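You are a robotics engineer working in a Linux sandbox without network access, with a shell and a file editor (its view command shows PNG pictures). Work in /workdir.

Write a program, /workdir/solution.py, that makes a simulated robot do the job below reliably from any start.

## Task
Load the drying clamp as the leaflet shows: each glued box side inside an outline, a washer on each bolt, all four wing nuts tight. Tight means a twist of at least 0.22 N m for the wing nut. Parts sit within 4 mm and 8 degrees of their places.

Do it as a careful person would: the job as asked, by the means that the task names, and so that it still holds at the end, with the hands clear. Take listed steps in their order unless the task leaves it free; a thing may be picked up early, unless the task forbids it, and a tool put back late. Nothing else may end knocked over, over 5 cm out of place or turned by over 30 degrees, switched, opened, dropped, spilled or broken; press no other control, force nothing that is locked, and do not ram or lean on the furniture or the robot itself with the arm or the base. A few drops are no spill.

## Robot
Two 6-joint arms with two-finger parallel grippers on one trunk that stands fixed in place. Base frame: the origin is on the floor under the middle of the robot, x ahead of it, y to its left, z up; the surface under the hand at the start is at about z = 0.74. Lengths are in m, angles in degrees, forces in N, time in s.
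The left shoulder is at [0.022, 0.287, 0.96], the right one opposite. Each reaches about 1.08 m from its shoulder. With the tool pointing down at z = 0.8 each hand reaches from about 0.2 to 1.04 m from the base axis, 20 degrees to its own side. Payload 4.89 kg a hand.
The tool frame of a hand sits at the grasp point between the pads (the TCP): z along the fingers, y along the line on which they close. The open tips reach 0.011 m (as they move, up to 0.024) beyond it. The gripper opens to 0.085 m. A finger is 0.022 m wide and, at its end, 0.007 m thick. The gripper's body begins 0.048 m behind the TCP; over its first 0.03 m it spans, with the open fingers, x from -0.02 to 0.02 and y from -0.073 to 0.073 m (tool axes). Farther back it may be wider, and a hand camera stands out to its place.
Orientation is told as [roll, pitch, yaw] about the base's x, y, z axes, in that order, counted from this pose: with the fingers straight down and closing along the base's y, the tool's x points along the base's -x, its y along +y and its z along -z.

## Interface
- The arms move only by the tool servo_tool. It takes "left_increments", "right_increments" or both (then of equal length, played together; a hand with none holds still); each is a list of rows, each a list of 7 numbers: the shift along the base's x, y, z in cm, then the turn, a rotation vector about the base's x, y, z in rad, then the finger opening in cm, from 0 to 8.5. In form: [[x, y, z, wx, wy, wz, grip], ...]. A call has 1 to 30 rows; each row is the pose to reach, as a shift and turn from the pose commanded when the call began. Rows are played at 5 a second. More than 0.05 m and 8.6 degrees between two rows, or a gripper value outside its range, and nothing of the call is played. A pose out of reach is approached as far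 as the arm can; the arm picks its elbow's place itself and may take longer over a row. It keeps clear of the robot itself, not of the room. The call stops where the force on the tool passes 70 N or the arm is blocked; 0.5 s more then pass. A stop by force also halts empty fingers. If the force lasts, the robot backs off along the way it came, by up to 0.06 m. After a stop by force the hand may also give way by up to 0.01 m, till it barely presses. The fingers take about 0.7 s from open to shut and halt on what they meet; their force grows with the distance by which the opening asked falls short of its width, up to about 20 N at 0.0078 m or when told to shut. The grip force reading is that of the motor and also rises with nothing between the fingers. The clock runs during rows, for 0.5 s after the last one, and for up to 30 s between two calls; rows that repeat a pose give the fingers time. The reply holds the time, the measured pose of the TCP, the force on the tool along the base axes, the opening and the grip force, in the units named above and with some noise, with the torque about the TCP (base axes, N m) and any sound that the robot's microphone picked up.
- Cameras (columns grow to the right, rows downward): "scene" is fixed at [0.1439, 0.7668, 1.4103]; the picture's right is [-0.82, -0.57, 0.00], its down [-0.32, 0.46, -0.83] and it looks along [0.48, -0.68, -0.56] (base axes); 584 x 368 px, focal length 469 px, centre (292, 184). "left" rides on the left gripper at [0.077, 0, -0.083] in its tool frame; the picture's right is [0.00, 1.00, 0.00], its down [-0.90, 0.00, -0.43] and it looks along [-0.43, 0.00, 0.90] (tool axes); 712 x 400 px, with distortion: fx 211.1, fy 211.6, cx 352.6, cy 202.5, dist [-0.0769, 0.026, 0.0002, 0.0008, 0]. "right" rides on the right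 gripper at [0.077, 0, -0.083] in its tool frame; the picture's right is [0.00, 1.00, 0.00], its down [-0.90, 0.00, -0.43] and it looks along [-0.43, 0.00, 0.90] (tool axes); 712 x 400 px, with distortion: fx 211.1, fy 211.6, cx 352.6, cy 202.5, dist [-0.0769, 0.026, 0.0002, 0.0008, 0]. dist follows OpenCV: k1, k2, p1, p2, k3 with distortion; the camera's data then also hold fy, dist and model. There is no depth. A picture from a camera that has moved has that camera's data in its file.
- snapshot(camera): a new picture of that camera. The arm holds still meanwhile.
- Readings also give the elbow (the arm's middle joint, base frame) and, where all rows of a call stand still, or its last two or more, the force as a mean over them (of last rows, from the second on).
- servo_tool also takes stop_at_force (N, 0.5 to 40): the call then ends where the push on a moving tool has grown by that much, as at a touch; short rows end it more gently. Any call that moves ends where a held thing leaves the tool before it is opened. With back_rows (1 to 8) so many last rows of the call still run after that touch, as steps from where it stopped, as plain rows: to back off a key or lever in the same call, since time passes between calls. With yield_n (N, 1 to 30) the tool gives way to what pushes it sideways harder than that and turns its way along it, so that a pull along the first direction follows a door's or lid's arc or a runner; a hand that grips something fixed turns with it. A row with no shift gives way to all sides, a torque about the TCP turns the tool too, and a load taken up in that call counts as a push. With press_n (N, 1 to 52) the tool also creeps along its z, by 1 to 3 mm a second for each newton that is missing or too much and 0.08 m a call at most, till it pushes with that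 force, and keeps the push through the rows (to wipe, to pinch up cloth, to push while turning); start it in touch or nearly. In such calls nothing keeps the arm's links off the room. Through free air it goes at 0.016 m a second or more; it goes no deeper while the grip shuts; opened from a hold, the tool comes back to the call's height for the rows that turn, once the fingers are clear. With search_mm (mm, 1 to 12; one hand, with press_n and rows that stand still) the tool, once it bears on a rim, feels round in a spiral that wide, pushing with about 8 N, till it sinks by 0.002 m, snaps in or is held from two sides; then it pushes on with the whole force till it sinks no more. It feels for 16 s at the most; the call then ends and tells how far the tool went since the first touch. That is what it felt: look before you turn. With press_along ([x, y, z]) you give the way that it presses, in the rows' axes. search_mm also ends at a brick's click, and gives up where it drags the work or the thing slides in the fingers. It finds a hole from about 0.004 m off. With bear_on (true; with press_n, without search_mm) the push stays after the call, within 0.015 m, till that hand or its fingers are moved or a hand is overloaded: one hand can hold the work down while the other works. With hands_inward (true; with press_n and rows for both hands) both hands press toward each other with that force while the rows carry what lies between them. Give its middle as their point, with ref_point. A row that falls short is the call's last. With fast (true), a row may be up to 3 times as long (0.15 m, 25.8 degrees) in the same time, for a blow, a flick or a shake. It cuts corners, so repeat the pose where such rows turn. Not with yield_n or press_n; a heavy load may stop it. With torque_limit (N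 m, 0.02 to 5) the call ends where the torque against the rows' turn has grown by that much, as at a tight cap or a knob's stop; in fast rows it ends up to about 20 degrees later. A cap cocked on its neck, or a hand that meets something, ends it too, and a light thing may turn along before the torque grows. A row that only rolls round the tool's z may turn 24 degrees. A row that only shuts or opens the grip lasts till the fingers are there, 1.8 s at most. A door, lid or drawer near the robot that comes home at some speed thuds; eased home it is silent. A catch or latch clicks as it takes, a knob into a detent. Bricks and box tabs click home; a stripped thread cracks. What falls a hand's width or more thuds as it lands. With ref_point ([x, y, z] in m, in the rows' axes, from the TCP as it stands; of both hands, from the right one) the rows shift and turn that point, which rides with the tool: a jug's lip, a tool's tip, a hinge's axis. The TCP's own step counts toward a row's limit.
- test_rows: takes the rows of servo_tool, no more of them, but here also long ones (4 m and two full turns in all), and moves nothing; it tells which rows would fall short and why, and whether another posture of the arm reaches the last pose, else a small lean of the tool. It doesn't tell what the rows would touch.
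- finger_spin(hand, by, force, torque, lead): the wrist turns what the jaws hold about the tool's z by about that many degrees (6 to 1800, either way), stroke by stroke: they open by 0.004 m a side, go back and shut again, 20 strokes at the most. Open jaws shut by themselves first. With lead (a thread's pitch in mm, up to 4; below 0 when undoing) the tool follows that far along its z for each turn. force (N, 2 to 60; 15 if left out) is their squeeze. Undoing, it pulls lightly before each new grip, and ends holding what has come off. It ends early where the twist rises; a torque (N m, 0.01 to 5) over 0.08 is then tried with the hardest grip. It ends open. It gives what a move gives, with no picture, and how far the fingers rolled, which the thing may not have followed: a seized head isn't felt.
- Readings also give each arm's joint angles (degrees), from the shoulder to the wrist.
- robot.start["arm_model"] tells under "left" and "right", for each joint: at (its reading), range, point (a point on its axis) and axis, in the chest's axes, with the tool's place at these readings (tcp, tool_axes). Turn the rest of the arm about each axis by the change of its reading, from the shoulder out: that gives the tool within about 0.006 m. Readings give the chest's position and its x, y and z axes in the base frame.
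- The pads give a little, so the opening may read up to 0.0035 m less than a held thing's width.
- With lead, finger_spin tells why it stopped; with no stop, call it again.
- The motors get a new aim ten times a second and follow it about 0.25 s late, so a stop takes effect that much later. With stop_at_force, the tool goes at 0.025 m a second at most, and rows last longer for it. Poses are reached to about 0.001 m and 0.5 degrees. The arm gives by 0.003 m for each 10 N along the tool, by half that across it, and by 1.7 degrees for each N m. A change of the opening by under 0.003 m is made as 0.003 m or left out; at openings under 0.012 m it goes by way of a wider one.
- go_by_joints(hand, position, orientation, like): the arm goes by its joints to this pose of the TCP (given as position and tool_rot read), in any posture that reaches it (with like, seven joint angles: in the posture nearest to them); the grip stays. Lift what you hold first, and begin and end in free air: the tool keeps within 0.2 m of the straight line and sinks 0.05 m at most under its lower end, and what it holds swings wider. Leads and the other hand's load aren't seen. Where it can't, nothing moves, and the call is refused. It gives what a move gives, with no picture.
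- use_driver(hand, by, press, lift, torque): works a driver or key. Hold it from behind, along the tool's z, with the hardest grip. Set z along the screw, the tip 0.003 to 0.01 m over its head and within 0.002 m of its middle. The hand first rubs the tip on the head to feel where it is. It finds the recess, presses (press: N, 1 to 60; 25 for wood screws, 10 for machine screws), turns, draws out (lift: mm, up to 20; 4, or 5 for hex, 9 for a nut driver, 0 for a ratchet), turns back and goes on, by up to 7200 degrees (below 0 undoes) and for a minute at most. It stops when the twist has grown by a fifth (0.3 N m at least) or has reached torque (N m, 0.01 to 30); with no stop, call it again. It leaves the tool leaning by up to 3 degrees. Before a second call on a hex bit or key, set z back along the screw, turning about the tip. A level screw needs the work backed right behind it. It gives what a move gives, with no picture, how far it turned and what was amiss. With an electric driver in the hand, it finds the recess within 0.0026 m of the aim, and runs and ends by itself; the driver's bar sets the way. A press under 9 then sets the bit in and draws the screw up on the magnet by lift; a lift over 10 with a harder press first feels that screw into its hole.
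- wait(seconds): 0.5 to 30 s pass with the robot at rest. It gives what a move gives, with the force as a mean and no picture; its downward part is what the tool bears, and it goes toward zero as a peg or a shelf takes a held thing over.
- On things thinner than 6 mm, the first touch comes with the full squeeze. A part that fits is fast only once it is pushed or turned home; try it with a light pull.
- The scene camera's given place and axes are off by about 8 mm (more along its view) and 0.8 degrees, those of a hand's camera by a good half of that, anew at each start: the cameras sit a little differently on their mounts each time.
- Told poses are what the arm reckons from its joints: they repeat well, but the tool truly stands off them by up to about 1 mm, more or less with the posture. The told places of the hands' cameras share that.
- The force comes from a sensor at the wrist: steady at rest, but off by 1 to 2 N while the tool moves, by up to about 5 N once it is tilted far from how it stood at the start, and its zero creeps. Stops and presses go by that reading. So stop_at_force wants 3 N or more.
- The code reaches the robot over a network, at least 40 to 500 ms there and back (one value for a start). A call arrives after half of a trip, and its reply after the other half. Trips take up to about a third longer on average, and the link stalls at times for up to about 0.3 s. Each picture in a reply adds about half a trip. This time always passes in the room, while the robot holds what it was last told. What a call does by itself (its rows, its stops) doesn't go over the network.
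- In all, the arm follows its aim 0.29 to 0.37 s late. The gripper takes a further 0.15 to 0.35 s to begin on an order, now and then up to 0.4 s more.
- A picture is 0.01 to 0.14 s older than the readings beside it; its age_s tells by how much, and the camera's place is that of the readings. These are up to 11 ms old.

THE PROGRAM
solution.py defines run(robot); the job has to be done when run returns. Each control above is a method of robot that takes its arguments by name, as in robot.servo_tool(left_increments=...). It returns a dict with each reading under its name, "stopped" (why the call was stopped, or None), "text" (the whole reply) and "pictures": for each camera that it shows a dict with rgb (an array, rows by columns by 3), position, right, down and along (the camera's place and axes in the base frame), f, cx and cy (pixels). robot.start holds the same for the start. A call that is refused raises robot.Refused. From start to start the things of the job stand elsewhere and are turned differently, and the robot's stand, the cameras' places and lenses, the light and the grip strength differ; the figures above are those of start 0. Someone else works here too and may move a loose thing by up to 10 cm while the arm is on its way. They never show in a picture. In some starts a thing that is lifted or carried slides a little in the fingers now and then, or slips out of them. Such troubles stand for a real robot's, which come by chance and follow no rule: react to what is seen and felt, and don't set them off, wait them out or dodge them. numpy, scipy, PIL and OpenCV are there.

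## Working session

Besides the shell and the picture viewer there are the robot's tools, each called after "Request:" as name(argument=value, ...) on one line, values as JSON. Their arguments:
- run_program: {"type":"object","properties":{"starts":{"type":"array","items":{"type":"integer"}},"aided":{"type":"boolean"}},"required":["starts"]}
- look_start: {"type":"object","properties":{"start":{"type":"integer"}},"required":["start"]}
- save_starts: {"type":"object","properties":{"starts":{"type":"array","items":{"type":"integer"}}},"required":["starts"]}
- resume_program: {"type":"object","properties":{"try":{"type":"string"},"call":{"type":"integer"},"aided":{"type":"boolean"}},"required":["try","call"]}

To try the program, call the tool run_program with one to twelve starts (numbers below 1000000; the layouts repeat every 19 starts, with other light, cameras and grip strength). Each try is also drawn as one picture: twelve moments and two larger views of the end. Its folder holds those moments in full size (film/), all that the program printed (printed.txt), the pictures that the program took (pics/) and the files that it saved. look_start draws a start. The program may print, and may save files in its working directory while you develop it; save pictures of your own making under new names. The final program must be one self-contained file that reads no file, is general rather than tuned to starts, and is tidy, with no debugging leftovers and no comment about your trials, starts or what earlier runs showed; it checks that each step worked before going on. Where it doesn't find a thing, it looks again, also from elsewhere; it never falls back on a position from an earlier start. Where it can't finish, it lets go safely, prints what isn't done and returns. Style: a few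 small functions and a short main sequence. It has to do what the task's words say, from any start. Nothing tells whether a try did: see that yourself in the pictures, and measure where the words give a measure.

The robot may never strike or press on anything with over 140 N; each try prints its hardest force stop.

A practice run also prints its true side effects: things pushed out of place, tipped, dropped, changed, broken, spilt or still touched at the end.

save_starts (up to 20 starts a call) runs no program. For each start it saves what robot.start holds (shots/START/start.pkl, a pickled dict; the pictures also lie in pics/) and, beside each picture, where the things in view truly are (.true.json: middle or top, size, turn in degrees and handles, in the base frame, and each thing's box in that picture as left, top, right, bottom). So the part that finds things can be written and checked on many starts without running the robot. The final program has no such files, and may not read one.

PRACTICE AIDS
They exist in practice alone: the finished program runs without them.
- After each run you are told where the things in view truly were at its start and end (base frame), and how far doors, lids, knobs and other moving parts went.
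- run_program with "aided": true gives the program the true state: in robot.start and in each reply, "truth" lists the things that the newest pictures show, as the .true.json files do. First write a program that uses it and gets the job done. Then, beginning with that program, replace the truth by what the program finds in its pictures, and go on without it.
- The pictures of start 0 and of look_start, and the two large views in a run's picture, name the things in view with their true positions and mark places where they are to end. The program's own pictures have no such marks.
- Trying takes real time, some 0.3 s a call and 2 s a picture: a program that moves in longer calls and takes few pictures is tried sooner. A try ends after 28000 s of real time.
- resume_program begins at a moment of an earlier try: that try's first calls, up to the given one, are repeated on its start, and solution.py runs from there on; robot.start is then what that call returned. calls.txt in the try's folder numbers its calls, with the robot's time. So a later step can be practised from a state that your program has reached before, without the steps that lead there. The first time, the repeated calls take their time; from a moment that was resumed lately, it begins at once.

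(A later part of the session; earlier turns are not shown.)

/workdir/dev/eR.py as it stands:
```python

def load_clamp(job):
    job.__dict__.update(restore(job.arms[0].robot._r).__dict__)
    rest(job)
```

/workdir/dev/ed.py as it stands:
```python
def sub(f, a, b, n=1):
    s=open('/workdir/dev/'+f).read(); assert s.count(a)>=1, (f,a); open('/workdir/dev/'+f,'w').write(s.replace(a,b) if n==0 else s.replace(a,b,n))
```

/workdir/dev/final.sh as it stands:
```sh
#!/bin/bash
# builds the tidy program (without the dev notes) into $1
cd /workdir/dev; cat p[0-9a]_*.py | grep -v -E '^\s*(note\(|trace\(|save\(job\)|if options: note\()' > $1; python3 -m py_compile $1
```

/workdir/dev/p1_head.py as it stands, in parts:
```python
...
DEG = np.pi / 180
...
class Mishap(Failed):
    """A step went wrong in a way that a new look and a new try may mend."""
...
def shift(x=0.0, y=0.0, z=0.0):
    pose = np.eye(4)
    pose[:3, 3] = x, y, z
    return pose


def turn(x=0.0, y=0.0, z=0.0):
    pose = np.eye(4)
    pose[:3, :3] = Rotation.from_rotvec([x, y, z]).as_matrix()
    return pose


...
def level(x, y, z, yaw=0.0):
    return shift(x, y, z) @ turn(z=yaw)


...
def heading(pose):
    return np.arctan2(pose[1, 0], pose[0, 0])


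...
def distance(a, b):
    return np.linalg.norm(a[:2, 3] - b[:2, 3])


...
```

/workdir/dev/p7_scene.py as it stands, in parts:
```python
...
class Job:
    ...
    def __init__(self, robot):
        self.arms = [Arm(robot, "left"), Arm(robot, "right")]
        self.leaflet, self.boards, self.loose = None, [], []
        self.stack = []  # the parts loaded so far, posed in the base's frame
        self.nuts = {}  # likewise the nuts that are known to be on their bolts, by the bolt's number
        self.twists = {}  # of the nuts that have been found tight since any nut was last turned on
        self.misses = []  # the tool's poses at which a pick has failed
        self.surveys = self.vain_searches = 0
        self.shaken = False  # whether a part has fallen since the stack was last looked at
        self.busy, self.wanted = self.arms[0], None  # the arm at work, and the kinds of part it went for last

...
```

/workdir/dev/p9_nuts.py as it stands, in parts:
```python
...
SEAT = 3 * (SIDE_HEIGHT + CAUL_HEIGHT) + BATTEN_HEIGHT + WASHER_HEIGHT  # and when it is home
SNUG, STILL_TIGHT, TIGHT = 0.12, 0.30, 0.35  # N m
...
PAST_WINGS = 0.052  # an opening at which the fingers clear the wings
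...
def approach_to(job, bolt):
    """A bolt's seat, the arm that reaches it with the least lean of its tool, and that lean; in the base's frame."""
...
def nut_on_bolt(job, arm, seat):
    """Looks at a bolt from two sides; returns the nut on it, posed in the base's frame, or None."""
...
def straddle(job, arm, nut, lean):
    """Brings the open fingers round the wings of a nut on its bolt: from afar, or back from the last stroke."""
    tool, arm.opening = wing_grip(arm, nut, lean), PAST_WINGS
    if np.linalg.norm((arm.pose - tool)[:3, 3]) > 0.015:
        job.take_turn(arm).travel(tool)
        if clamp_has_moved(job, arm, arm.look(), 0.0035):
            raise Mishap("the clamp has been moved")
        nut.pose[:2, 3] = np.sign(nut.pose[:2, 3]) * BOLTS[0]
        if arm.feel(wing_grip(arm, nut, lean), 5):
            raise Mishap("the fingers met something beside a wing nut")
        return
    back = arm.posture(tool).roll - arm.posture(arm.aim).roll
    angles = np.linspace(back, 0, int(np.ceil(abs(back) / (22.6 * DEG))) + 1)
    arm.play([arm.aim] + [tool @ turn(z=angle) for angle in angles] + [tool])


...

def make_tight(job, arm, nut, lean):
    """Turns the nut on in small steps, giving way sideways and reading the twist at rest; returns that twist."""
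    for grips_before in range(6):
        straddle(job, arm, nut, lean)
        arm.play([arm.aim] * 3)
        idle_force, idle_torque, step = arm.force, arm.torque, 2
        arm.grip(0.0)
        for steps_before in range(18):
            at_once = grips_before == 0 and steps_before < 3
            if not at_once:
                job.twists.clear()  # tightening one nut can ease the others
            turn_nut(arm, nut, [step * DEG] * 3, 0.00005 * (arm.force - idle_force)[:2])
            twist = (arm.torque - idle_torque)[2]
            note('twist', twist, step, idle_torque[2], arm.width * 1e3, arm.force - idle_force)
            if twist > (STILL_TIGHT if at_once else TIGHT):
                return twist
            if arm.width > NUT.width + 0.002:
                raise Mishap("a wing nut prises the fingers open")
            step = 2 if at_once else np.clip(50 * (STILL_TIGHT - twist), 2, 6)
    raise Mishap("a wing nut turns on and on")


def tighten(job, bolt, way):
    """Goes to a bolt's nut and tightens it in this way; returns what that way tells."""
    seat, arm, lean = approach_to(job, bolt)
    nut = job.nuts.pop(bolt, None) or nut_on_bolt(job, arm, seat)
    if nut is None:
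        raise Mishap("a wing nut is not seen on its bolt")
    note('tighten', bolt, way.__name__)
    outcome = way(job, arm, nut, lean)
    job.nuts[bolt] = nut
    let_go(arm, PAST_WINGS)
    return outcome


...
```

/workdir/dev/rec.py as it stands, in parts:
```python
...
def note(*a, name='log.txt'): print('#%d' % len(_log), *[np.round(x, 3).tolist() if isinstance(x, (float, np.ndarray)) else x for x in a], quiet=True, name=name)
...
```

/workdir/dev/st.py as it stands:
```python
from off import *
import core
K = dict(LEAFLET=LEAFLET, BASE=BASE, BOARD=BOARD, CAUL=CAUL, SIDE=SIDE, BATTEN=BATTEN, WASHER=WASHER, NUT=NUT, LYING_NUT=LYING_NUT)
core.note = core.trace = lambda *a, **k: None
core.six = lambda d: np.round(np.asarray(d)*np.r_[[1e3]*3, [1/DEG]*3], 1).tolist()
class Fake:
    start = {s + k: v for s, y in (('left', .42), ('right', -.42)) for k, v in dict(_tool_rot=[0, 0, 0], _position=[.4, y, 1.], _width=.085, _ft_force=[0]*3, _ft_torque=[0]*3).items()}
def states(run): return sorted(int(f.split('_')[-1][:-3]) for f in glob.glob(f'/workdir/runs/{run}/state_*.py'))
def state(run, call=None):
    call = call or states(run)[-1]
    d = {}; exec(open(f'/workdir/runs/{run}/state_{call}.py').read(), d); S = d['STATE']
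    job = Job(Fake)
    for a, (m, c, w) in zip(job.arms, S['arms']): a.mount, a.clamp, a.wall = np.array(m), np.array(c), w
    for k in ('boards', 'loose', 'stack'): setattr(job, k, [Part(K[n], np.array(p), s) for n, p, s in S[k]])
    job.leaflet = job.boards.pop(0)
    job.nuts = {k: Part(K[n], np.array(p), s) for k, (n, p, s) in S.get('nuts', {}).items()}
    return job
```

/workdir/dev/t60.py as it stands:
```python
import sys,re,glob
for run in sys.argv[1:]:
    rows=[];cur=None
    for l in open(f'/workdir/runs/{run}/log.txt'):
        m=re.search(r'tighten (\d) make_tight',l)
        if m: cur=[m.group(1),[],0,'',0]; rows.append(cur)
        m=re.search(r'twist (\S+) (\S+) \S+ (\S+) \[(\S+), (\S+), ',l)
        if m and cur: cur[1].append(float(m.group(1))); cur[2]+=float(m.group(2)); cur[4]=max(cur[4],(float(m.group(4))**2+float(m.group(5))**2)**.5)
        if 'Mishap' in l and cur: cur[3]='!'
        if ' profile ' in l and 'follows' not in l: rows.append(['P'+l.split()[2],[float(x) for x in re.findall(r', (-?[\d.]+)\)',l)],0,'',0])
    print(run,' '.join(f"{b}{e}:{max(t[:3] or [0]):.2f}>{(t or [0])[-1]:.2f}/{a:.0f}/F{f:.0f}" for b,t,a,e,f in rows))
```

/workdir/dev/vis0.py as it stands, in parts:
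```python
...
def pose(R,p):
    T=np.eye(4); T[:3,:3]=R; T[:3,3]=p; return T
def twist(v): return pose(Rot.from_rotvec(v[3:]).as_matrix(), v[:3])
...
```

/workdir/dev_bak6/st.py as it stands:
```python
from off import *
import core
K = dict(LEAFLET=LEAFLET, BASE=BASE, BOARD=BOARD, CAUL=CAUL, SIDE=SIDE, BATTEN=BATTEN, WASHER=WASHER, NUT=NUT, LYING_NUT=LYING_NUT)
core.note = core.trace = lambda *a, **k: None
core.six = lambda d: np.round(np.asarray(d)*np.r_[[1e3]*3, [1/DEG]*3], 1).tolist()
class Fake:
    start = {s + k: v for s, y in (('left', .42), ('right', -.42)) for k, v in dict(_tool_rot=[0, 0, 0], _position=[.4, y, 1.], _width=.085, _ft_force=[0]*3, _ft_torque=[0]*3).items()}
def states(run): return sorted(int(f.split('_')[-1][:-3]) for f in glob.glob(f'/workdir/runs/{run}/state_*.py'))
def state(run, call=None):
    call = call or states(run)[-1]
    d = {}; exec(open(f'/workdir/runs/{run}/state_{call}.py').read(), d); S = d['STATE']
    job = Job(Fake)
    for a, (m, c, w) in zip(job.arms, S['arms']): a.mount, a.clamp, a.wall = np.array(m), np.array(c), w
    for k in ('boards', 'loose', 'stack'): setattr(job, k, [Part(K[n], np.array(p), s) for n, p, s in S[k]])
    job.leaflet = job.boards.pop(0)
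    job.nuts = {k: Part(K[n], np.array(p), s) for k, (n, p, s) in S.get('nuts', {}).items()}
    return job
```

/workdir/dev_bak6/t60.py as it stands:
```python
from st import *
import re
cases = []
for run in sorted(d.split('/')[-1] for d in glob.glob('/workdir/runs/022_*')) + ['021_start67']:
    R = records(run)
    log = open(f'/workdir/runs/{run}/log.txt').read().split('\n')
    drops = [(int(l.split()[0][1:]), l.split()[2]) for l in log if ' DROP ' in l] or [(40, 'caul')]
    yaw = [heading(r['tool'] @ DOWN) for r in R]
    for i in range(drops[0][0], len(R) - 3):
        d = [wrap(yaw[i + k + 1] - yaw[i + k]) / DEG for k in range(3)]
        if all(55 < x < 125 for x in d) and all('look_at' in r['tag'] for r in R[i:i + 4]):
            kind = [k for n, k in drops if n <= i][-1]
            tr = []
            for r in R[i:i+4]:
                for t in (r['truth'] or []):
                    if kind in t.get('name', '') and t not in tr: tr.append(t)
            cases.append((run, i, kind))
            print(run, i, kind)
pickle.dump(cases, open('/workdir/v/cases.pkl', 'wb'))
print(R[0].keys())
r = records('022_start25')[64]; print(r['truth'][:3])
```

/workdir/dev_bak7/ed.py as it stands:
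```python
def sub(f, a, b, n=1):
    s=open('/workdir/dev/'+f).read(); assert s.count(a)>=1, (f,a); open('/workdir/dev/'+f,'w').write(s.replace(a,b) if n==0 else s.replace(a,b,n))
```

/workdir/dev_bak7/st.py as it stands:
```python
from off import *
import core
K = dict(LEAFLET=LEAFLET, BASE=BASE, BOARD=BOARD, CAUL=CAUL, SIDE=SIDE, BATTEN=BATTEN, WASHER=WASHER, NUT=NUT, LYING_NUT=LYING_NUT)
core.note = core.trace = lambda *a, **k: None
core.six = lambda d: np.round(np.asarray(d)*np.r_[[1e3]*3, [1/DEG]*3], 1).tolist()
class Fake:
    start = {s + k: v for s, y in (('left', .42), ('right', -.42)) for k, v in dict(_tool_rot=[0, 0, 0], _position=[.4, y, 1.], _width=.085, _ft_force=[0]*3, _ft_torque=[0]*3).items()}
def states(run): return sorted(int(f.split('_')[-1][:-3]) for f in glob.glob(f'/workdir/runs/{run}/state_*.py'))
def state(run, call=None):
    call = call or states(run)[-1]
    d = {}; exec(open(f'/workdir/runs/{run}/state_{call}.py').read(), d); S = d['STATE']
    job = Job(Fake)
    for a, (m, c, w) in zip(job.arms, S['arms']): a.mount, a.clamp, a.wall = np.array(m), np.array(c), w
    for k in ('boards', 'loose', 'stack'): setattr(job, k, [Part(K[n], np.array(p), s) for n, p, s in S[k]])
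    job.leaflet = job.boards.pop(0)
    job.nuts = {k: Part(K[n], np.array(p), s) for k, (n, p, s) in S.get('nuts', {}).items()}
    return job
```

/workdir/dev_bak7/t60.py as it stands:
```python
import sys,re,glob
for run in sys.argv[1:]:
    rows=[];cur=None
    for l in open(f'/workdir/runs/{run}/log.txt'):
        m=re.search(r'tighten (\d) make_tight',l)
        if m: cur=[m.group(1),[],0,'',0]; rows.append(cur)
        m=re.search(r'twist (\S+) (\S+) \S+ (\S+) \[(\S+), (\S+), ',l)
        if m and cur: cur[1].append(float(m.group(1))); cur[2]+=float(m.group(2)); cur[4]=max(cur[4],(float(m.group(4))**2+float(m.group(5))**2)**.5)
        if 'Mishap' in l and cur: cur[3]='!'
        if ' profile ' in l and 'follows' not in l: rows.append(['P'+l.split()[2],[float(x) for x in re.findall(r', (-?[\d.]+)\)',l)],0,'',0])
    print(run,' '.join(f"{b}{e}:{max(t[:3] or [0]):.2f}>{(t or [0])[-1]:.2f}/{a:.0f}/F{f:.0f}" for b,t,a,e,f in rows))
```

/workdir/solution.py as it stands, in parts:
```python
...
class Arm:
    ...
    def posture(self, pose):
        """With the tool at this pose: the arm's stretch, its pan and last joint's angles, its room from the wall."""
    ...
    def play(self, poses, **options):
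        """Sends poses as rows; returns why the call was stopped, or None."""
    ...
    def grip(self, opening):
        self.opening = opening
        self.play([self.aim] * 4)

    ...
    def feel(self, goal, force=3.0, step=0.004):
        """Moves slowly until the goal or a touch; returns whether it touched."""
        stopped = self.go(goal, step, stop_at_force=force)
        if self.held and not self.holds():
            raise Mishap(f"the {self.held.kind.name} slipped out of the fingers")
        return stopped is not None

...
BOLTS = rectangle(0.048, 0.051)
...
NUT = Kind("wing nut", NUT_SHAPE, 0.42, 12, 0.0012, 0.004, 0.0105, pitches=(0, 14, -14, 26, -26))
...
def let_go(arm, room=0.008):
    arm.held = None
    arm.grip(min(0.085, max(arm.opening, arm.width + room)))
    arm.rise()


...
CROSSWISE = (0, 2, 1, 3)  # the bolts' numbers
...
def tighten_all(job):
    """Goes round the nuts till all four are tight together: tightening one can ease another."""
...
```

```bash
cd /workdir/dev; grep -n "^def distance" -A3 p1_head.py; PYTHONPATH=. python3 - <<'E'
from ed import sub
f='p9_nuts.py'
sub(f,'''        nut.pose[:2, 3] = np.sign(nut.pose[:2, 3]) * BOLTS[0]
''','')
sub(f,'''def make_tight(job, arm, nut, lean):
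    """Turns the nut on in small steps, giving way sideways and reading the twist at rest; returns that twist."""
    for grips_before in range(6):
        straddle(job, arm, nut, lean)
        arm.play([arm.aim] * 3)
''','''def sink_to_boss(arm):
    """Feels down beside the wings to the nut's boss: there the gap between the wings is least, and the hold best."""
    arm.grip(NUT.width + 0.003)
    before = arm.pose
    touched = arm.feel(arm.aim @ shift(z=0.0045), 5, 0.001)
    note('sunk', touched, (before - arm.pose)[2, 3] * 1e3, arm.force, arm.width * 1e3)
    arm.play([arm.aim @ shift(z=-0.0004)] * 3)


def make_tight(job, arm, nut, lean):
    """Turns the nut on in small steps, giving way sideways and reading the twist at rest; returns that twist."""
    for grips_before in range(6):
        straddle(job, arm, nut, lean)
        sink_to_boss(arm)
''')
sub(f,'''            if arm.width > NUT.width + 0.002:
                raise Mishap("a wing nut prises the fingers open")
''','''            if twist < STILL_TIGHT and arm.width > NUT.width + 0.0006:
                push = (arm.force - idle_force) @ arm.pose[:3, 1]  # from the wing that they still have
                off_centre = np.clip(0.0003 * push, -0.0015, 0.0015) * arm.pose[:3, 0]
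                nut.pose = shift(*arm.clamp[:3, :3].T @ off_centre) @ nut.pose
                note('one wing', push, nut.pose[:3, 3] * 1e3)
                raise Mishap("the fingers are slipping off a nut's wing")
''')
sub(f,'''def tighten(job, bolt, way):
    """Goes to a bolt's nut and tightens it in this way; returns what that way tells."""
    seat, arm, lean = approach_to(job, bolt)
    nut = job.nuts.pop(bolt, None) or nut_on_bolt(job, arm, seat)
    if nut is None:
        raise Mishap("a wing nut is not seen on its bolt")
    note('tighten', bolt, way.__name__)
    outcome = way(job, arm, nut, lean)
    job.nuts[bolt] = nut
    let_go(arm, PAST_WINGS)
    return outcome
''','''def find_wings(job, arm, seat, nut):
    """Sees anew how a nut is turned. Its place as felt is the more exact one, unless the pictures belie it."""
    seen = nut_on_bolt(job, arm, seat)
    if seen is None:
        raise Mishap("a wing nut is not seen on its bolt")
    place = nut.pose if distance(nut.pose, seen.pose) < 0.004 else seen.pose
    nut.pose = level(*place[:2, 3], max(nut.pose[2, 3], SEAT - 0.001), heading(seen.pose))


def tighten(job, bolt, way):
    """Goes to a bolt's nut and tightens it in this way; returns what that way tells."""
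    seat, arm, lean = approach_to(job, bolt)
    if job.turning == bolt:
        find_wings(job, arm, seat, job.nuts[bolt])
    note('tighten', bolt, way.__name__, job.nuts[bolt].pose[:3, 3] * 1e3)
    job.turning = bolt
    outcome = way(job, arm, job.nuts[bolt], lean)
    job.turning = None
    let_go(arm, PAST_WINGS)
    return outcome
''')
sub('p7_scene.py','''        self.twists = {}''','''        self.turning = None  # the number of the bolt whose nut is being tightened
        self.twists = {}''')
E
cat > eP.py <<'E'

def profile(job):
    for bolt in CROSSWISE:
        seat, arm, lean = approach_to(job, bolt)
        nut = job.nuts[bolt]
        was = heading(nut.pose)
        find_wings(job, arm, seat, nut)
        note('tracked', (nut.pose[:3, 3] * 1e3).round(1), was / DEG % 180, 'seen', heading(nut.pose) / DEG % 180)
        straddle(job, arm, nut, lean)
        sink_to_boss(arm)
        t0 = arm.torque[2]
        arm.grip(0.0)
        r0, rows = arm.posture(arm.pose).roll, [(0, round(arm.torque[2] - t0, 2))]
        base = arm.aim.copy()
        for k in range(1, 5):
            arm.play([base @ turn(z=1.5 * k * DEG)] * 2)
            rows.append((round((r0 - arm.posture(arm.pose).roll) / DEG, 1), round(arm.torque[2] - t0, 2)))
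            if abs(arm.torque[2] - t0) > 0.33: break
        note('profile', bolt, [(float(a), float(b)) for a, b in rows], arm.width)
        let_go(arm, PAST_WINGS)
_load_clamp = load_clamp
def load_clamp(job):
    _load_clamp(job)
    note('all done; profile follows')
    profile(job)

E
cat > eT.py <<'E'

def rest(job):
    for bolt, d in ((0, 0.002), (2, -0.002), (1, 0.003), (3, 0.0)):
        job.nuts[bolt].pose = job.nuts[bolt].pose @ shift(y=d)
    tighten_all(job)
E
./build.sh rec.py ../runs/025_start72/state_727.py eT.py eR.py; python3 lint.py ../solution.py | head
```

```text
72:def distance(a, b):
73-    return np.linalg.norm(a[:2, 3] - b[:2, 3])
74-
75-
unused local face_a in edge_samples
unused local face_b in edge_samples
unused local look in edge_samples
unused local rounded in edge_samples
unused local spacing in __init__
unused local points in gap
unused local eye in hides
unused local points in hides
unused local margin in hides
unused local sideways in gripper_shape
```

Request:
resume_program(try="025_start72", call=727)

```text
start 72: the program ran to its end; ended at 1978 s after 160 calls; force stops 0; side effects: none; picture: runs/027_start72/film.png
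truly, at the start (base frame, m): drying clamp base middle [0.751, 0.018, 0.788], turned 175.0 degrees; glued box side middle [0.698, -0.169, 0.752], turned -118.0 degrees; glued box side middle [0.593, -0.15, 0.752], turned 125.0 degrees; white caul middle [0.851, 0.405, 0.754], turned -47.0 degrees; glued box side middle [0.701, -0.278, 0.752], turned -90.0 degrees; glued box side middle [0.606, -0.278, 0.752], turned -90.0 degrees; white caul middle [0.601, 0.366, 0.754], turned -145.0 degrees; glued box side middle [0.701, -0.366, 0.752], turned -90.0 degrees; glued box side middle [0.55, -0.402, 0.75], turned 7.0 degrees; white caul middle [0.821, -0.22, 0.754], turned -90.0 degrees; beech batten middle [0.813, 0.22, 0.755], turned -90.0 degrees; beech batten middle [0.813, 0.164, 0.755], turned -90.0 degrees; washer middle [0.798, -0.34, 0.755], turned -90.0 degrees; washer middle [0.798, -0.392, 0.755], turned -90.0 degrees; washer middle [0.853, -0.34, 0.755], turned -90.0 degrees; washer middle [0.853, -0.392, 0.755], turned -90.0 degrees
truly, at the end (base frame, m): drying clamp base middle [0.749, 0.019, 0.788], turned 175.0 degrees; glued box side middle [0.703, 0.023, 0.795], turned -5.0 degrees; white caul middle [0.749, 0.019, 0.792], turned 175.0 degrees; glued box side middle [0.701, 0.023, 0.76], turned -5.0 degrees; white caul middle [0.75, 0.018, 0.81], turned 175.0 degrees; glued box side middle [0.702, 0.023, 0.778], turned -5.0 degrees; white caul middle [0.75, 0.019, 0.774], turned -5.0 degrees; beech batten middle [0.701, 0.023, 0.816], turned 175.0 degrees; beech batten middle [0.797, 0.015, 0.817], turned 175.0 degrees; washer middle [0.793, -0.036, 0.826], turned -15.0 degrees; washer middle [0.698, -0.028, 0.826], turned -16.0 degrees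; washer middle [0.802, 0.066, 0.827], turned -16.0 degrees; washer middle [0.706, 0.074, 0.826], turned -15.0 degrees; wing nut middle [0.697, -0.027, 0.838], turned 69.0 degrees; wing nut middle [0.793, -0.035, 0.838], turned 20.0 degrees; wing nut middle [0.801, 0.066, 0.838], turned 74.0 degrees
The clamp is loaded; its nuts bear 0.37, 0.48, 0.56, 0.48 N m.
```

```bash
cd /workdir; python3 dev/t60.py 027_start72; grep -v "twist\|clamp 0" runs/027_start72/log.txt | cut -c1-140 | sed 's/^#[0-9]* //' | head -70
```

```text
027_start72 0:0.29>0.35/10/F3 2:0.04>0.42/140/F4 1:0.08>0.37/52/F6 3:0.03>0.37/114/F4 0:0.48>0.48/2/F4 2:0.56>0.56/2/F3 1:0.48>0.48/2/F4
tighten 0 make_tight [46.442, 51.831, 73.348]
sunk False 3.5 [1.1, -0.4, 1.5] 6.6
tighten 2 make_tight [-47.559, -51.419, 73.776]
sunk False 3.4 [0.8, 0.1, 1.5] 5.9
sunk False 1.8 [2.8, 1.5, 1.9] 6.2
tighten 1 make_tight [-48.623, 52.55, 73.313]
sunk False 3.1 [1.8, 0.7, 1.8] 6.6
tighten 3 make_tight [47.191, -52.075, 73.827]
sunk False 3.2 [0.1, 0.1, 0.7] 6.2
sunk False 3.7 [0.1, 0.5, 1.5] 6.6
tighten 0 make_tight [46.55, 51.74, 73.315]
sunk False 3.5 [0.3, 0.2, 1.5] 7.0
tighten 2 make_tight [-47.994, -52.256, 73.293]
sunk False 3.1 [0.3, -0.2, 1.2] 6.6
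tighten 1 make_tight [-47.531, 51.487, 73.132]
sunk False 2.2 [-0.1, 0.3, 2.8] 5.9
The clamp is loaded; its nuts bear 0.37, 0.48, 0.56, 0.48 N m.
```

```bash
cd /workdir/dev; PYTHONPATH=. python3 - <<'E'
from ed import sub
sub('p9_nuts.py','''    before = arm.pose
    touched = arm.feel(arm.aim @ shift(z=0.0045), 5, 0.001)
    note('sunk', touched, (before - arm.pose)[2, 3] * 1e3, arm.force, arm.width * 1e3)
''','''    arm.feel(arm.aim @ shift(z=0.0045), 5, 0.001)
''')
E
./final.sh /workdir/solution.py; cp /workdir/solution.py /workdir/solution_E.py; cp -r ../dev ../dev_bak8; wc -l ../solution.py; python3 lint.py ../solution.py | grep -v "unused local"; grep -n -E "note\(|trace\(|save\(|open\(|truth" ../solution.py; awk 'length>120' ../solution.py | wc -l; sed -n '/^def sink_to_boss/,/^def check_seat/p' ../solution.py
```

```text
1596 ../solution.py
undefined self in top 673
unused globals ['BRIGHT_LINE', 'DARK_LINE', 'run']
long lines []
0
def sink_to_boss(arm):
    """Feels down beside the wings to the nut's boss: there the gap between the wings is least, and the hold best."""
    arm.grip(NUT.width + 0.003)
    arm.feel(arm.aim @ shift(z=0.0045), 5, 0.001)
    arm.play([arm.aim @ shift(z=-0.0004)] * 3)


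def make_tight(job, arm, nut, lean):
    """Turns the nut on in small steps, giving way sideways and reading the twist at rest; returns that twist."""
    for grips_before in range(6):
        straddle(job, arm, nut, lean)
        sink_to_boss(arm)
        idle_force, idle_torque, step = arm.force, arm.torque, 2
        arm.grip(0.0)
        for steps_before in range(18):
            at_once = grips_before == 0 and steps_before < 3
            if not at_once:
                job.twists.clear()  # tightening one nut can ease the others
            turn_nut(arm, nut, [step * DEG] * 3, 0.00005 * (arm.force - idle_force)[:2])
            twist = (arm.torque - idle_torque)[2]
            if twist > (STILL_TIGHT if at_once else TIGHT):
                return twist
            if twist < STILL_TIGHT and arm.width > NUT.width + 0.0006:
                push = (arm.force - idle_force) @ arm.pose[:3, 1]  # from the wing that they still have
                off_centre = np.clip(0.0003 * push, -0.0015, 0.0015) * arm.pose[:3, 0]
                nut.pose = shift(*arm.clamp[:3, :3].T @ off_centre) @ nut.pose
                raise Mishap("the fingers are slipping off a nut's wing")
            step = 2 if at_once else np.clip(50 * (STILL_TIGHT - twist), 2, 6)
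    raise Mishap("a wing nut turns on and on")


def find_wings(job, arm, seat, nut):
    """Sees anew how a nut is turned. Its place as felt is the more exact one, unless the pictures belie it."""
    seen = nut_on_bolt(job, arm, seat)
    if seen is None:
        raise Mishap("a wing nut is not seen on its bolt")
    place = nut.pose if distance(nut.pose, seen.pose) < 0.004 else seen.pose
    nut.pose = level(*place[:2, 3], max(nut.pose[2, 3], SEAT - 0.001), heading(seen.pose))


def tighten(job, bolt, way):
    """Goes to a bolt's nut and tightens it in this way; returns what that way tells."""
    seat, arm, lean = approach_to(job, bolt)
    if job.turning == bolt:
        find_wings(job, arm, seat, job.nuts[bolt])
    job.turning = bolt
    outcome = way(job, arm, job.nuts[bolt], lean)
    job.turning = None
    let_go(arm, PAST_WINGS)
    return outcome


def check_seat(job, bolt):
```

Request:
run_program(starts=[96,97,98,99,101,103,107,108,109,110])

```text
start 96: the program ran to its end; ended at 2391 s after 947 calls; force stops 0; side effects: none; picture: runs/028_start96/film.png
truly, at the start (base frame, m): drying clamp base middle [0.705, 0.013, 0.788], turned 115.0 degrees; glued box side middle [0.651, -0.143, 0.752], turned -76.0 degrees; glued box side middle [0.556, -0.19, 0.752], turned -90.0 degrees; white caul middle [0.79, 0.316, 0.754], turned -176.0 degrees; glued box side middle [0.651, -0.278, 0.752], turned -90.0 degrees; glued box side middle [0.514, -0.439, 0.75], turned -67.0 degrees; white caul middle [0.535, 0.401, 0.754], turned -94.0 degrees; glued box side middle [0.651, -0.366, 0.752], turned -90.0 degrees; glued box side middle [0.556, -0.366, 0.752], turned -90.0 degrees; white caul middle [0.771, -0.22, 0.754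], turned -90.0 degrees; beech batten middle [0.735, 0.217, 0.755], turned 93.0 degrees; beech batten middle [0.763, 0.164, 0.755], turned -90.0 degrees; washer middle [0.748, -0.34, 0.755], turned -90.0 degrees; washer middle [0.748, -0.392, 0.755], turned -90.0 degrees; washer middle [0.803, -0.34, 0.755], turned -90.0 degrees; washer middle [0.803, -0.392, 0.755], turned -90.0 degrees
truly, at the end (base frame, m): drying clamp base middle [0.704, 0.013, 0.788], turned 115.0 degrees; glued box side middle [0.685, 0.057, 0.796], turned -65.0 degrees; white caul middle [0.705, 0.013, 0.81], turned -65.0 degrees; glued box side middle [0.684, 0.057, 0.76], turned -65.0 degrees; white caul middle [0.705, 0.013, 0.792], turned -65.0 degrees; glued box side middle [0.683, 0.057, 0.778], turned -65.0 degrees; white caul middle [0.705, 0.013, 0.774], turned -65.0 degrees; beech batten middle [0.684, 0.056, 0.817], turned 115.0 degrees; beech batten middle [0.725, -0.03, 0.816], turned -65.0 degrees; washer middle [0.771, -0.009, 0.826], turned -65.0 degrees; washer middle [0.678, -0.052, 0.826], turned -83.0 degrees; washer middle [0.73, 0.078, 0.827], turned -65.0 degrees; washer middle [0.638, 0.035, 0.827], turned -66.0 degrees; wing nut middle [0.637, 0.035, 0.838], turned -138.0 degrees; wing nut middle [0.77, -0.009, 0.838], turned 11.0 degrees; wing nut middle [0.678, -0.052, 0.838], turned -86.0 degrees
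Mishap: the fingers missed a wing nut.
Mishap: no wing nut was found that can be picked up.
Mishap: no wing nut was found that can be picked up.
The clamp is loaded; its nuts bear 0.63, 0.49, 0.52, 0.38 N m.

start 97: the program ran to its end; ended at 2662 s after 1131 calls; force stops 0; side effects: none; picture: runs/028_start97/film.png
truly, at the start (base frame, m): drying clamp base middle [0.766, 0.01, 0.788], turned -87.0 degrees; glued box side middle [0.709, -0.151, 0.752], turned -175.0 degrees; glued box side middle [0.606, -0.19, 0.752], turned -90.0 degrees; white caul middle [0.829, 0.409, 0.754], turned -87.0 degrees; glued box side middle [0.701, -0.278, 0.752], turned -90.0 degrees; glued box side middle [0.606, -0.278, 0.752], turned -90.0 degrees; white caul middle [0.645, 0.373, 0.754], turned 94.0 degrees; glued box side middle [0.684, -0.403, 0.752], turned 26.0 degrees; glued box side middle [0.578, -0.426, 0.751], turned -42.0 degrees; white caul middle [0.821, -0.22, 0.754], turned -90.0 degrees; beech batten middle [0.813, 0.22, 0.755], turned -90.0 degrees; beech batten middle [0.813, 0.164, 0.755], turned -90.0 degrees; washer middle [0.798, -0.34, 0.755], turned -90.0 degrees; washer middle [0.798, -0.392, 0.755], turned -90.0 degrees; washer middle [0.853, -0.34, 0.755], turned -90.0 degrees; washer middle [0.853, -0.392, 0.755], turned -90.0 degrees
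truly, at the end (base frame, m): drying clamp base middle [0.765, 0.011, 0.788], turned -88.0 degrees; glued box side middle [0.763, 0.058, 0.796], turned 92.0 degrees; glued box side middle [0.765, 0.058, 0.778], turned -88.0 degrees; white caul middle [0.765, 0.01, 0.81], turned -88.0 degrees; glued box side middle [0.764, 0.058, 0.76], turned -87.0 degrees; white caul middle [0.766, 0.011, 0.774], turned 92.0 degrees; white caul middle [0.765, 0.011, 0.792], turned -88.0 degrees; beech batten middle [0.763, 0.058, 0.816], turned -88.0 degrees; beech batten middle [0.767, -0.038, 0.816], turned -88.0 degrees; washer middle [0.818, -0.036, 0.826], turned -169.0 degrees; washer middle [0.814, 0.06, 0.826], turned -78.0 degrees; washer middle [0.713, 0.056, 0.826], turned -78.0 degrees; wing nut middle [0.814, 0.061, 0.838], turned 41.0 degrees; wing nut middle [0.716, -0.039, 0.838], turned 93.0 degrees; wing nut middle [0.712, 0.057, 0.838], turned -5.0 degrees; wing nut middle [0.818, -0.035, 0.838], turned 121.0 degrees
Mishap: a box side is not where it was.
Mishap: the wing nut slipped out of the fingers.
Mishap: no wing nut was found that can be picked up.
The clamp is loaded; its nuts bear 0.39, 0.74, 0.32, 0.49 N m.

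start 98: the program ran to its end; ended at 2185 s after 969 calls; force stops 0; side effects: none; picture: runs/028_start98/film.png
truly, at the start (base frame, m): drying clamp base middle [0.8, -0.092, 0.788], turned -171.0 degrees; glued box side middle [0.753, -0.271, 0.752], turned -50.0 degrees; glued box side middle [0.658, -0.271, 0.752], turned 76.0 degrees; white caul middle [0.901, 0.25, 0.754], turned -157.0 degrees; glued box side middle [0.751, -0.378, 0.752], turned -90.0 degrees; glued box side middle [0.625, -0.548, 0.749], turned 126.0 degrees; white caul middle [0.679, 0.294, 0.754], turned -45.0 degrees; glued box side middle [0.784, -0.449, 0.752], turned 76.0 degrees; glued box side middle [0.656, -0.438, 0.752], turned -15.0 degrees; white caul middle [0.871, -0.32, 0.754], turned -90.0 degrees; beech batten middle [0.863, 0.12, 0.755], turned -90.0 degrees; beech batten middle [0.863, 0.064, 0.755], turned -90.0 degrees; washer middle [0.848, -0.44, 0.755], turned -90.0 degrees; washer middle [0.848, -0.492, 0.755], turned -90.0 degrees; washer middle [0.903, -0.44, 0.755], turned -90.0 degrees; washer middle [0.903, -0.492, 0.755], turned -90.0 degrees
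truly, at the end (base frame, m): drying clamp base middle [0.798, -0.091, 0.788], turned -171.0 degrees; white caul middle [0.798, -0.09, 0.81], turned -171.0 degrees; white caul middle [0.799, -0.09, 0.792], turned -171.0 degrees; white caul middle [0.798, -0.09, 0.774], turned 9.0 degrees; beech batten middle [0.846, -0.083, 0.816], turned 9.0 degrees; beech batten middle [0.751, -0.097, 0.816], turned -171.0 degrees; washer middle [0.854, -0.133, 0.826], turned -2.0 degrees; washer middle [0.758, -0.149, 0.826], turned -3.0 degrees; washer middle [0.837, -0.033, 0.826], turned -2.0 degrees; washer middle [0.743, -0.048, 0.826], turned -4.0 degrees; wing nut middle [0.759, -0.149, 0.838], turned 117.0 degrees; wing nut middle [0.743, -0.048, 0.838], turned 102.0 degrees; wing nut middle [0.837, -0.033, 0.838], turned -6.0 degrees; wing nut middle [0.854, -0.133, 0.838], turned 64.0 degrees; small yellow t-shirt middle [0.619, 0.637, 0.772], its own corners (two of the hem, then the upper outer ends) [[0.528, 0.607, 0.746], [0.614, 0.599, 0.742], [0.693, 0.566, 0.743], [0.587, 0.732, 0.741]], the middle of its top edge [0.708, 0.683, 0.747], 23% lying open
The clamp is loaded; its nuts bear 0.37, 0.48, 0.40, 0.59 N m.

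start 99: the program ran to its end; ended at 2168 s after 1005 calls; force stops 0; side effects: none; picture: runs/028_start99/film.png
truly, at the start (base frame, m): drying clamp base middle [0.694, -0.003, 0.788], turned -92.0 degrees; glued box side middle [0.651, -0.19, 0.752], turned -90.0 degrees; glued box side middle [0.549, -0.154, 0.752], turned -4.0 degrees; white caul middle [0.782, 0.423, 0.754], turned -59.0 degrees; glued box side middle [0.651, -0.278, 0.752], turned -90.0 degrees; glued box side middle [0.556, -0.278, 0.752], turned -90.0 degrees; white caul middle [0.552, 0.396, 0.754], turned -120.0 degrees; glued box side middle [0.651, -0.393, 0.752], turned 22.0 degrees; glued box side middle [0.556, -0.366, 0.752], turned -90.0 degrees; white caul middle [0.771, -0.22, 0.754], turned -90.0 degrees; beech batten middle [0.763, 0.22, 0.755], turned -90.0 degrees; beech batten middle [0.763, 0.164, 0.755], turned -90.0 degrees; washer middle [0.748, -0.34, 0.755], turned -90.0 degrees; washer middle [0.748, -0.392, 0.755], turned -90.0 degrees; washer middle [0.803, -0.34, 0.755], turned -90.0 degrees; washer middle [0.803, -0.392, 0.755], turned -90.0 degrees
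truly, at the end (base frame, m): drying clamp base middle [0.694, -0.003, 0.788], turned -92.0 degrees; glued box side middle [0.692, -0.051, 0.777], turned -92.0 degrees; glued box side middle [0.692, -0.051, 0.795], turned -92.0 degrees; white caul middle [0.694, -0.003, 0.792], turned -92.0 degrees; glued box side middle [0.692, -0.05, 0.76], turned -92.0 degrees; white caul middle [0.694, -0.003, 0.81], turned -92.0 degrees; white caul middle [0.694, -0.003, 0.774], turned -92.0 degrees; beech batten middle [0.697, 0.044, 0.816], turned -92.0 degrees; beech batten middle [0.692, -0.051, 0.816], turned -92.0 degrees; washer middle [0.743, -0.053, 0.826], turned -85.0 degrees; washer middle [0.641, -0.049, 0.826], turned -83.0 degrees; washer middle [0.747, 0.043, 0.826], turned -83.0 degrees; washer middle [0.645, 0.047, 0.826], turned -83.0 degrees; wing nut middle [0.641, -0.049, 0.837], turned -49.0 degrees; wing nut middle [0.743, -0.053, 0.837], turned 64.0 degrees; wing nut middle [0.644, 0.047, 0.838], turned -26.0 degrees
Mishap: no wing nut was found that can be picked up.
The clamp is loaded; its nuts bear 0.36, 0.39, 0.55, 0.54 N m.

start 101: the program ran to its end; ended at 2256 s after 1009 calls; force stops 0; side effects: none; picture: runs/028_start101/film.png
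truly, at the start (base frame, m): drying clamp base middle [0.713, -0.117, 0.788], turned -17.0 degrees; glued box side middle [0.689, -0.287, 0.752], turned -92.0 degrees; glued box side middle [0.595, -0.284, 0.752], turned -92.0 degrees; white caul middle [0.843, 0.288, 0.754], turned -81.0 degrees; glued box side middle [0.687, -0.375, 0.752], turned -92.0 degrees; glued box side middle [0.592, -0.372, 0.752], turned -92.0 degrees; white caul middle [0.59, 0.279, 0.754], turned 58.0 degrees; glued box side middle [0.709, -0.494, 0.752], turned 0.0 degrees; glued box side middle [0.623, -0.538, 0.75], turned 112.0 degrees; white caul middle [0.809, -0.32, 0.754], turned -92.0 degrees; beech batten middle [0.798, 0.011, 0.749], turned -88.0 degrees; beech batten middle [0.813, 0.064, 0.755], turned -90.0 degrees; washer middle [0.782, -0.44, 0.755], turned -92.0 degrees; washer middle [0.78, -0.492, 0.755], turned -92.0 degrees; washer middle [0.837, -0.442, 0.755], turned -92.0 degrees; washer middle [0.835, -0.494, 0.755], turned -92.0 degrees
truly, at the end (base frame, m): drying clamp base middle [0.712, -0.116, 0.788], turned -17.0 degrees; white caul middle [0.712, -0.116, 0.792], turned 163.0 degrees; white caul middle [0.713, -0.116, 0.809], turned -17.0 degrees; glued box side middle [0.667, -0.102, 0.795], turned 163.0 degrees; white caul middle [0.713, -0.117, 0.774], turned -17.0 degrees; beech batten middle [0.758, -0.129, 0.816], turned 163.0 degrees; beech batten middle [0.667, -0.102, 0.816], turned 163.0 degrees; washer middle [0.681, -0.054, 0.826], turned -30.0 degrees; washer middle [0.651, -0.151, 0.826], turned -30.0 degrees; washer middle [0.773, -0.082, 0.826], turned -31.0 degrees; washer middle [0.743, -0.179, 0.826], turned -29.0 degrees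; wing nut middle [0.651, -0.151, 0.837], turned -178.0 degrees; wing nut middle [0.773, -0.082, 0.837], turned 64.0 degrees; wing nut middle [0.681, -0.054, 0.837], turned -95.0 degrees; wing nut middle [0.743, -0.179, 0.837], turned -40.0 degrees; small yellow t-shirt middle [0.569, 0.637, 0.772], its own corners (two of the hem, then the upper outer ends) [[0.478, 0.607, 0.746], [0.564, 0.599, 0.742], [0.643, 0.566, 0.743], [0.537, 0.732, 0.741]], the middle of its top edge [0.658, 0.683, 0.747], 23% lying open
Mishap: a wing nut is not where it was.
The clamp is loaded; its nuts bear 0.65, 0.61, 0.68, 0.64 N m.

start 103: the program ran to its end; ended at 2983 s after 1118 calls; force stops 0; side effects: none; picture: runs/028_start103/film.png
truly, at the start (base frame, m): drying clamp base middle [0.829, 0.003, 0.788], turned -89.0 degrees; glued box side middle [0.746, -0.151, 0.752], turned -136.0 degrees; glued box side middle [0.656, -0.19, 0.752], turned -90.0 degrees; white caul middle [0.896, 0.401, 0.754], turned 133.0 degrees; glued box side middle [0.751, -0.278, 0.752], turned -90.0 degrees; glued box side middle [0.649, -0.269, 0.752], turned -107.0 degrees; white caul middle [0.681, 0.376, 0.754], turned -12.0 degrees; glued box side middle [0.773, -0.364, 0.752], turned -176.0 degrees; glued box side middle [0.601, -0.391, 0.75], turned -66.0 degrees; white caul middle [0.871, -0.22, 0.754], turned -90.0 degrees; beech batten middle [0.861, 0.221, 0.755], turned -90.0 degrees; beech batten middle [0.83, 0.127, 0.749], turned -91.0 degrees; washer middle [0.848, -0.34, 0.755], turned -90.0 degrees; washer middle [0.848, -0.392, 0.755], turned -90.0 degrees; washer middle [0.903, -0.34, 0.755], turned -90.0 degrees; washer middle [0.903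, -0.392, 0.755], turned -90.0 degrees
truly, at the end (base frame, m): drying clamp base middle [0.826, 0.004, 0.788], turned -88.0 degrees; white caul middle [0.827, 0.004, 0.792], turned 91.0 degrees; white caul middle [0.826, 0.003, 0.81], turned -88.0 degrees; white caul middle [0.826, 0.004, 0.774], turned -88.0 degrees; beech batten middle [0.824, 0.051, 0.816], turned -88.0 degrees; beech batten middle [0.826, -0.044, 0.816], turned -88.0 degrees; washer middle [0.878, -0.043, 0.826], turned -81.0 degrees; washer middle [0.875, 0.053, 0.826], turned 81.0 degrees; washer middle [0.773, 0.05, 0.826], turned -82.0 degrees; wing nut middle [0.875, 0.054, 0.838], turned -44.0 degrees; wing nut middle [0.878, -0.042, 0.837], turned 106.0 degrees; wing nut middle [0.773, 0.051, 0.837], turned -102.0 degrees; small yellow t-shirt middle [0.619, 0.737, 0.772], its own corners (two of the hem, then the upper outer ends) [[0.528, 0.707, 0.746], [0.614, 0.699, 0.742], [0.693, 0.666, 0.743], [0.587, 0.832, 0.741]], the middle of its top edge [0.708, 0.783, 0.747], 23% lying open
Mishap: a wing nut is not where it was.
Mishap: the fingers missed a wing nut.
The clamp is loaded; its nuts bear 0.58, 0.46, 0.31, 0.40 N m.

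start 107: the program ran to its end; ended at 2883 s after 1157 calls; force stops 0; side effects: none; picture: runs/028_start107/film.png
truly, at the start (base frame, m): drying clamp base middle [0.805, 0.02, 0.788], turned -88.0 degrees; glued box side middle [0.749, -0.155, 0.752], turned -151.0 degrees; glued box side middle [0.653, -0.167, 0.752], turned 29.0 degrees; white caul middle [0.931, 0.405, 0.754], turned 145.0 degrees; glued box side middle [0.744, -0.276, 0.752], turned -93.0 degrees; glued box side middle [0.649, -0.271, 0.752], turned -93.0 degrees; white caul middle [0.696, 0.396, 0.754], turned 94.0 degrees; glued box side middle [0.751, -0.389, 0.752], turned 137.0 degrees; glued box side middle [0.618, -0.411, 0.752], turned -126.0 degrees; white caul middle [0.867, -0.223, 0.754], turned -93.0 degrees; beech batten middle [0.863, 0.22, 0.755], turned -90.0 degrees; beech batten middle [0.863, 0.164, 0.755], turned -90.0 degrees; washer middle [0.838, -0.343, 0.755], turned -93.0 degrees; washer middle [0.836, -0.395, 0.755], turned -93.0 degrees; washer middle [0.893, -0.345, 0.755], turned -93.0 degrees; washer middle [0.891, -0.397, 0.755], turned -93.0 degrees
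truly, at the end (base frame, m): drying clamp base middle [0.804, 0.019, 0.788], turned -88.0 degrees; white caul middle [0.804, 0.018, 0.81], turned 92.0 degrees; white caul middle [0.804, 0.019, 0.774], turned 91.0 degrees; white caul middle [0.804, 0.018, 0.792], turned -88.0 degrees; beech batten middle [0.801, 0.067, 0.816], turned -88.0 degrees; beech batten middle [0.805, -0.03, 0.816], turned -88.0 degrees; washer middle [0.853, 0.068, 0.826], turned 76.0 degrees; washer middle [0.856, -0.028, 0.826], turned -84.0 degrees; washer middle [0.751, 0.065, 0.826], turned -82.0 degrees; wing nut middle [0.853, 0.069, 0.837], turned -96.0 degrees; wing nut middle [0.856, -0.027, 0.838], turned 118.0 degrees; wing nut middle [0.751, 0.066, 0.837], turned -143.0 degrees; small yellow t-shirt middle [0.619, 0.737, 0.772], its own corners (two of the hem, then the upper outer ends) [[0.528, 0.707, 0.746], [0.614, 0.699, 0.742], [0.693, 0.666, 0.743], [0.587, 0.832, 0.741]], the middle of its top edge [0.708, 0.783, 0.747], 23% lying open
Mishap: no wing nut was found that can be picked up.
Mishap: no wing nut was found that can be picked up.
Mishap: no wing nut was found that can be picked up.
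The clamp is loaded; its nuts bear 0.58, 0.50, 0.37, 0.47 N m.

start 108: the program ran to its end; ended at 1990 s after 967 calls; force stops 0; side effects: none; picture: runs/028_start108/film.png
truly, at the start (base frame, m): drying clamp base middle [0.616, -0.021, 0.788], turned -159.0 degrees; glued box side middle [0.579, -0.272, 0.752], turned -171.0 degrees; glued box side middle [0.5, -0.249, 0.752], turned -93.0 degrees; white caul middle [0.713, 0.29, 0.754], turned -90.0 degrees; glued box side middle [0.575, -0.364, 0.752], turned -173.0 degrees; glued box side middle [0.496, -0.337, 0.752], turned -93.0 degrees; white caul middle [0.511, 0.333, 0.754], turned -36.0 degrees; glued box side middle [0.596, -0.466, 0.752], turned 105.0 degrees; glued box side middle [0.494, -0.476, 0.752], turned 145.0 degrees; white caul middle [0.714, -0.289, 0.754], turned -93.0 degrees; beech batten middle [0.713, 0.17, 0.755], turned -90.0 degrees; beech batten middle [0.713, 0.114, 0.755], turned -90.0 degrees; washer middle [0.685, -0.408, 0.755], turned -93.0 degrees; washer middle [0.682, -0.46, 0.755], turned -93.0 degrees; washer middle [0.74, -0.411, 0.755], turned -93.0 degrees; washer middle [0.737, -0.463, 0.755], turned -93.0 degrees
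truly, at the end (base frame, m): drying clamp base middle [0.615, -0.02, 0.788], turned -159.0 degrees; white caul middle [0.615, -0.02, 0.774], turned -159.0 degrees; glued box side middle [0.571, -0.037, 0.795], turned 21.0 degrees; white caul middle [0.614, -0.02, 0.81], turned -159.0 degrees; glued box side middle [0.571, -0.038, 0.76], turned -159.0 degrees; glued box side middle [0.571, -0.038, 0.778], turned -159.0 degrees; white caul middle [0.615, -0.02, 0.792], turned 21.0 degrees; beech batten middle [0.659, -0.002, 0.816], turned -159.0 degrees; beech batten middle [0.57, -0.037, 0.816], turned -159.0 degrees; washer middle [0.678, -0.05, 0.826], turned -153.0 degrees; washer middle [0.588, -0.084, 0.826], turned -155.0 degrees; washer middle [0.641, 0.045, 0.826], turned 7.0 degrees; washer middle [0.552, 0.01, 0.826], turned 9.0 degrees; wing nut middle [0.678, -0.05, 0.838], turned -86.0 degrees; wing nut middle [0.642, 0.045, 0.837], turned -95.0 degrees; wing nut middle [0.552, 0.011, 0.837], turned 40.0 degrees
Mishap: a box side is not where it was.
The clamp is loaded; its nuts bear 0.35, 0.46, 0.33, 0.48 N m.

start 109: the program ran to its end; ended at 2164 s after 1066 calls; force stops 0; side effects: none; picture: runs/028_start109/film.png
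truly, at the start (base frame, m): drying clamp base middle [0.763, -0.014, 0.788], turned -36.0 degrees; glued box side middle [0.751, -0.19, 0.752], turned -90.0 degrees; glued box side middle [0.656, -0.19, 0.752], turned -90.0 degrees; white caul middle [0.944, 0.389, 0.754], turned 116.0 degrees; glued box side middle [0.751, -0.278, 0.752], turned -90.0 degrees; glued box side middle [0.656, -0.278, 0.752], turned -90.0 degrees; white caul middle [0.651, 0.382, 0.754], turned 12.0 degrees; glued box side middle [0.73, -0.381, 0.752], turned -179.0 degrees; glued box side middle [0.631, -0.397, 0.752], turned -47.0 degrees; white caul middle [0.871, -0.22, 0.754], turned -90.0 degrees; beech batten middle [0.863, 0.22, 0.755], turned -90.0 degrees; beech batten middle [0.863, 0.164, 0.755], turned -90.0 degrees; washer middle [0.848, -0.34, 0.755], turned -90.0 degrees; washer middle [0.848, -0.392, 0.755], turned -90.0 degrees; washer middle [0.903, -0.34, 0.755], turned -90.0 degrees; washer middle [0.903, -0.392, 0.755], turned -90.0 degrees
truly, at the end (base frame, m): drying clamp base middle [0.762, -0.013, 0.788], turned -36.0 degrees; white caul middle [0.763, -0.014, 0.792], turned 144.0 degrees; white caul middle [0.763, -0.013, 0.809], turned 144.0 degrees; white caul middle [0.762, -0.014, 0.774], turned -36.0 degrees; beech batten middle [0.723, 0.014, 0.816], turned -36.0 degrees; beech batten middle [0.801, -0.043, 0.816], turned -36.0 degrees; washer middle [0.753, 0.056, 0.826], turned -46.0 degrees; washer middle [0.693, -0.027, 0.826], turned -47.0 degrees; washer middle [0.831, -0.001, 0.826], turned -48.0 degrees; washer middle [0.77, -0.083, 0.826], turned -46.0 degrees; wing nut middle [0.831, 0.0, 0.837], turned 70.0 degrees; wing nut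 middle [0.753, 0.056, 0.837], turned -153.0 degrees; wing nut middle [0.77, -0.083, 0.837], turned -26.0 degrees; wing nut middle [0.693, -0.026, 0.837], turned 130.0 degrees; small yellow t-shirt middle [0.619, 0.737, 0.772], its own corners (two of the hem, then the upper outer ends) [[0.528, 0.707, 0.746], [0.615, 0.698, 0.742], [0.694, 0.666, 0.743], [0.587, 0.832, 0.741]], the middle of its top edge [0.708, 0.783, 0.747], 23% lying open
Mishap: a wing nut is not where it was.
The clamp is loaded; its nuts bear 0.43, 0.43, 0.43, 0.48 N m.

start 110: the program ran to its end; ended at 1959 s after 911 calls; force stops 0; side effects: none; picture: runs/028_start110/film.png
truly, at the start (base frame, m): drying clamp base middle [0.751, 0.018, 0.788], turned 175.0 degrees; glued box side middle [0.698, -0.169, 0.752], turned -118.0 degrees; glued box side middle [0.593, -0.15, 0.752], turned 125.0 degrees; white caul middle [0.851, 0.405, 0.754], turned -47.0 degrees; glued box side middle [0.701, -0.278, 0.752], turned -90.0 degrees; glued box side middle [0.606, -0.278, 0.752], turned -90.0 degrees; white caul middle [0.601, 0.366, 0.754], turned -145.0 degrees; glued box side middle [0.701, -0.366, 0.752], turned -90.0 degrees; glued box side middle [0.55, -0.402, 0.75], turned 7.0 degrees; white caul middle [0.821, -0.22, 0.754], turned -90.0 degrees; beech batten middle [0.813, 0.22, 0.755], turned -90.0 degrees; beech batten middle [0.813, 0.164, 0.755], turned -90.0 degrees; washer middle [0.798, -0.34, 0.755], turned -90.0 degrees; washer middle [0.798, -0.392, 0.755], turned -90.0 degrees; washer middle [0.853, -0.34, 0.755], turned -90.0 degrees; washer middle [0.853, -0.392, 0.755], turned -90.0 degrees
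truly, at the end (base frame, m): drying clamp base middle [0.751, 0.019, 0.788], turned 175.0 degrees; glued box side middle [0.705, 0.022, 0.795], turned -5.0 degrees; white caul middle [0.751, 0.017, 0.792], turned 175.0 degrees; glued box side middle [0.703, 0.022, 0.76], turned -4.0 degrees; white caul middle [0.752, 0.017, 0.81], turned 175.0 degrees; glued box side middle [0.704, 0.022, 0.778], turned -5.0 degrees; white caul middle [0.752, 0.019, 0.774], turned -4.0 degrees; beech batten middle [0.704, 0.022, 0.816], turned 175.0 degrees; beech batten middle [0.8, 0.014, 0.817], turned 176.0 degrees; washer middle [0.795, -0.037, 0.826], turned -15.0 degrees; washer middle [0.7, -0.029, 0.826], turned -16.0 degrees; washer middle [0.804, 0.065, 0.827], turned -15.0 degrees; washer middle [0.708, 0.073, 0.826], turned -15.0 degrees; wing nut middle [0.699, -0.028, 0.838], turned 64.0 degrees; wing nut middle [0.803, 0.066, 0.838], turned 75.0 degrees; wing nut middle [0.707, 0.073, 0.838], turned 115.0 degrees
Mishap: a batten is not where it was.
Mishap: no wing nut was found that can be picked up.
The clamp is loaded; its nuts bear 0.35, 0.47, 0.54, 0.46 N m.
```

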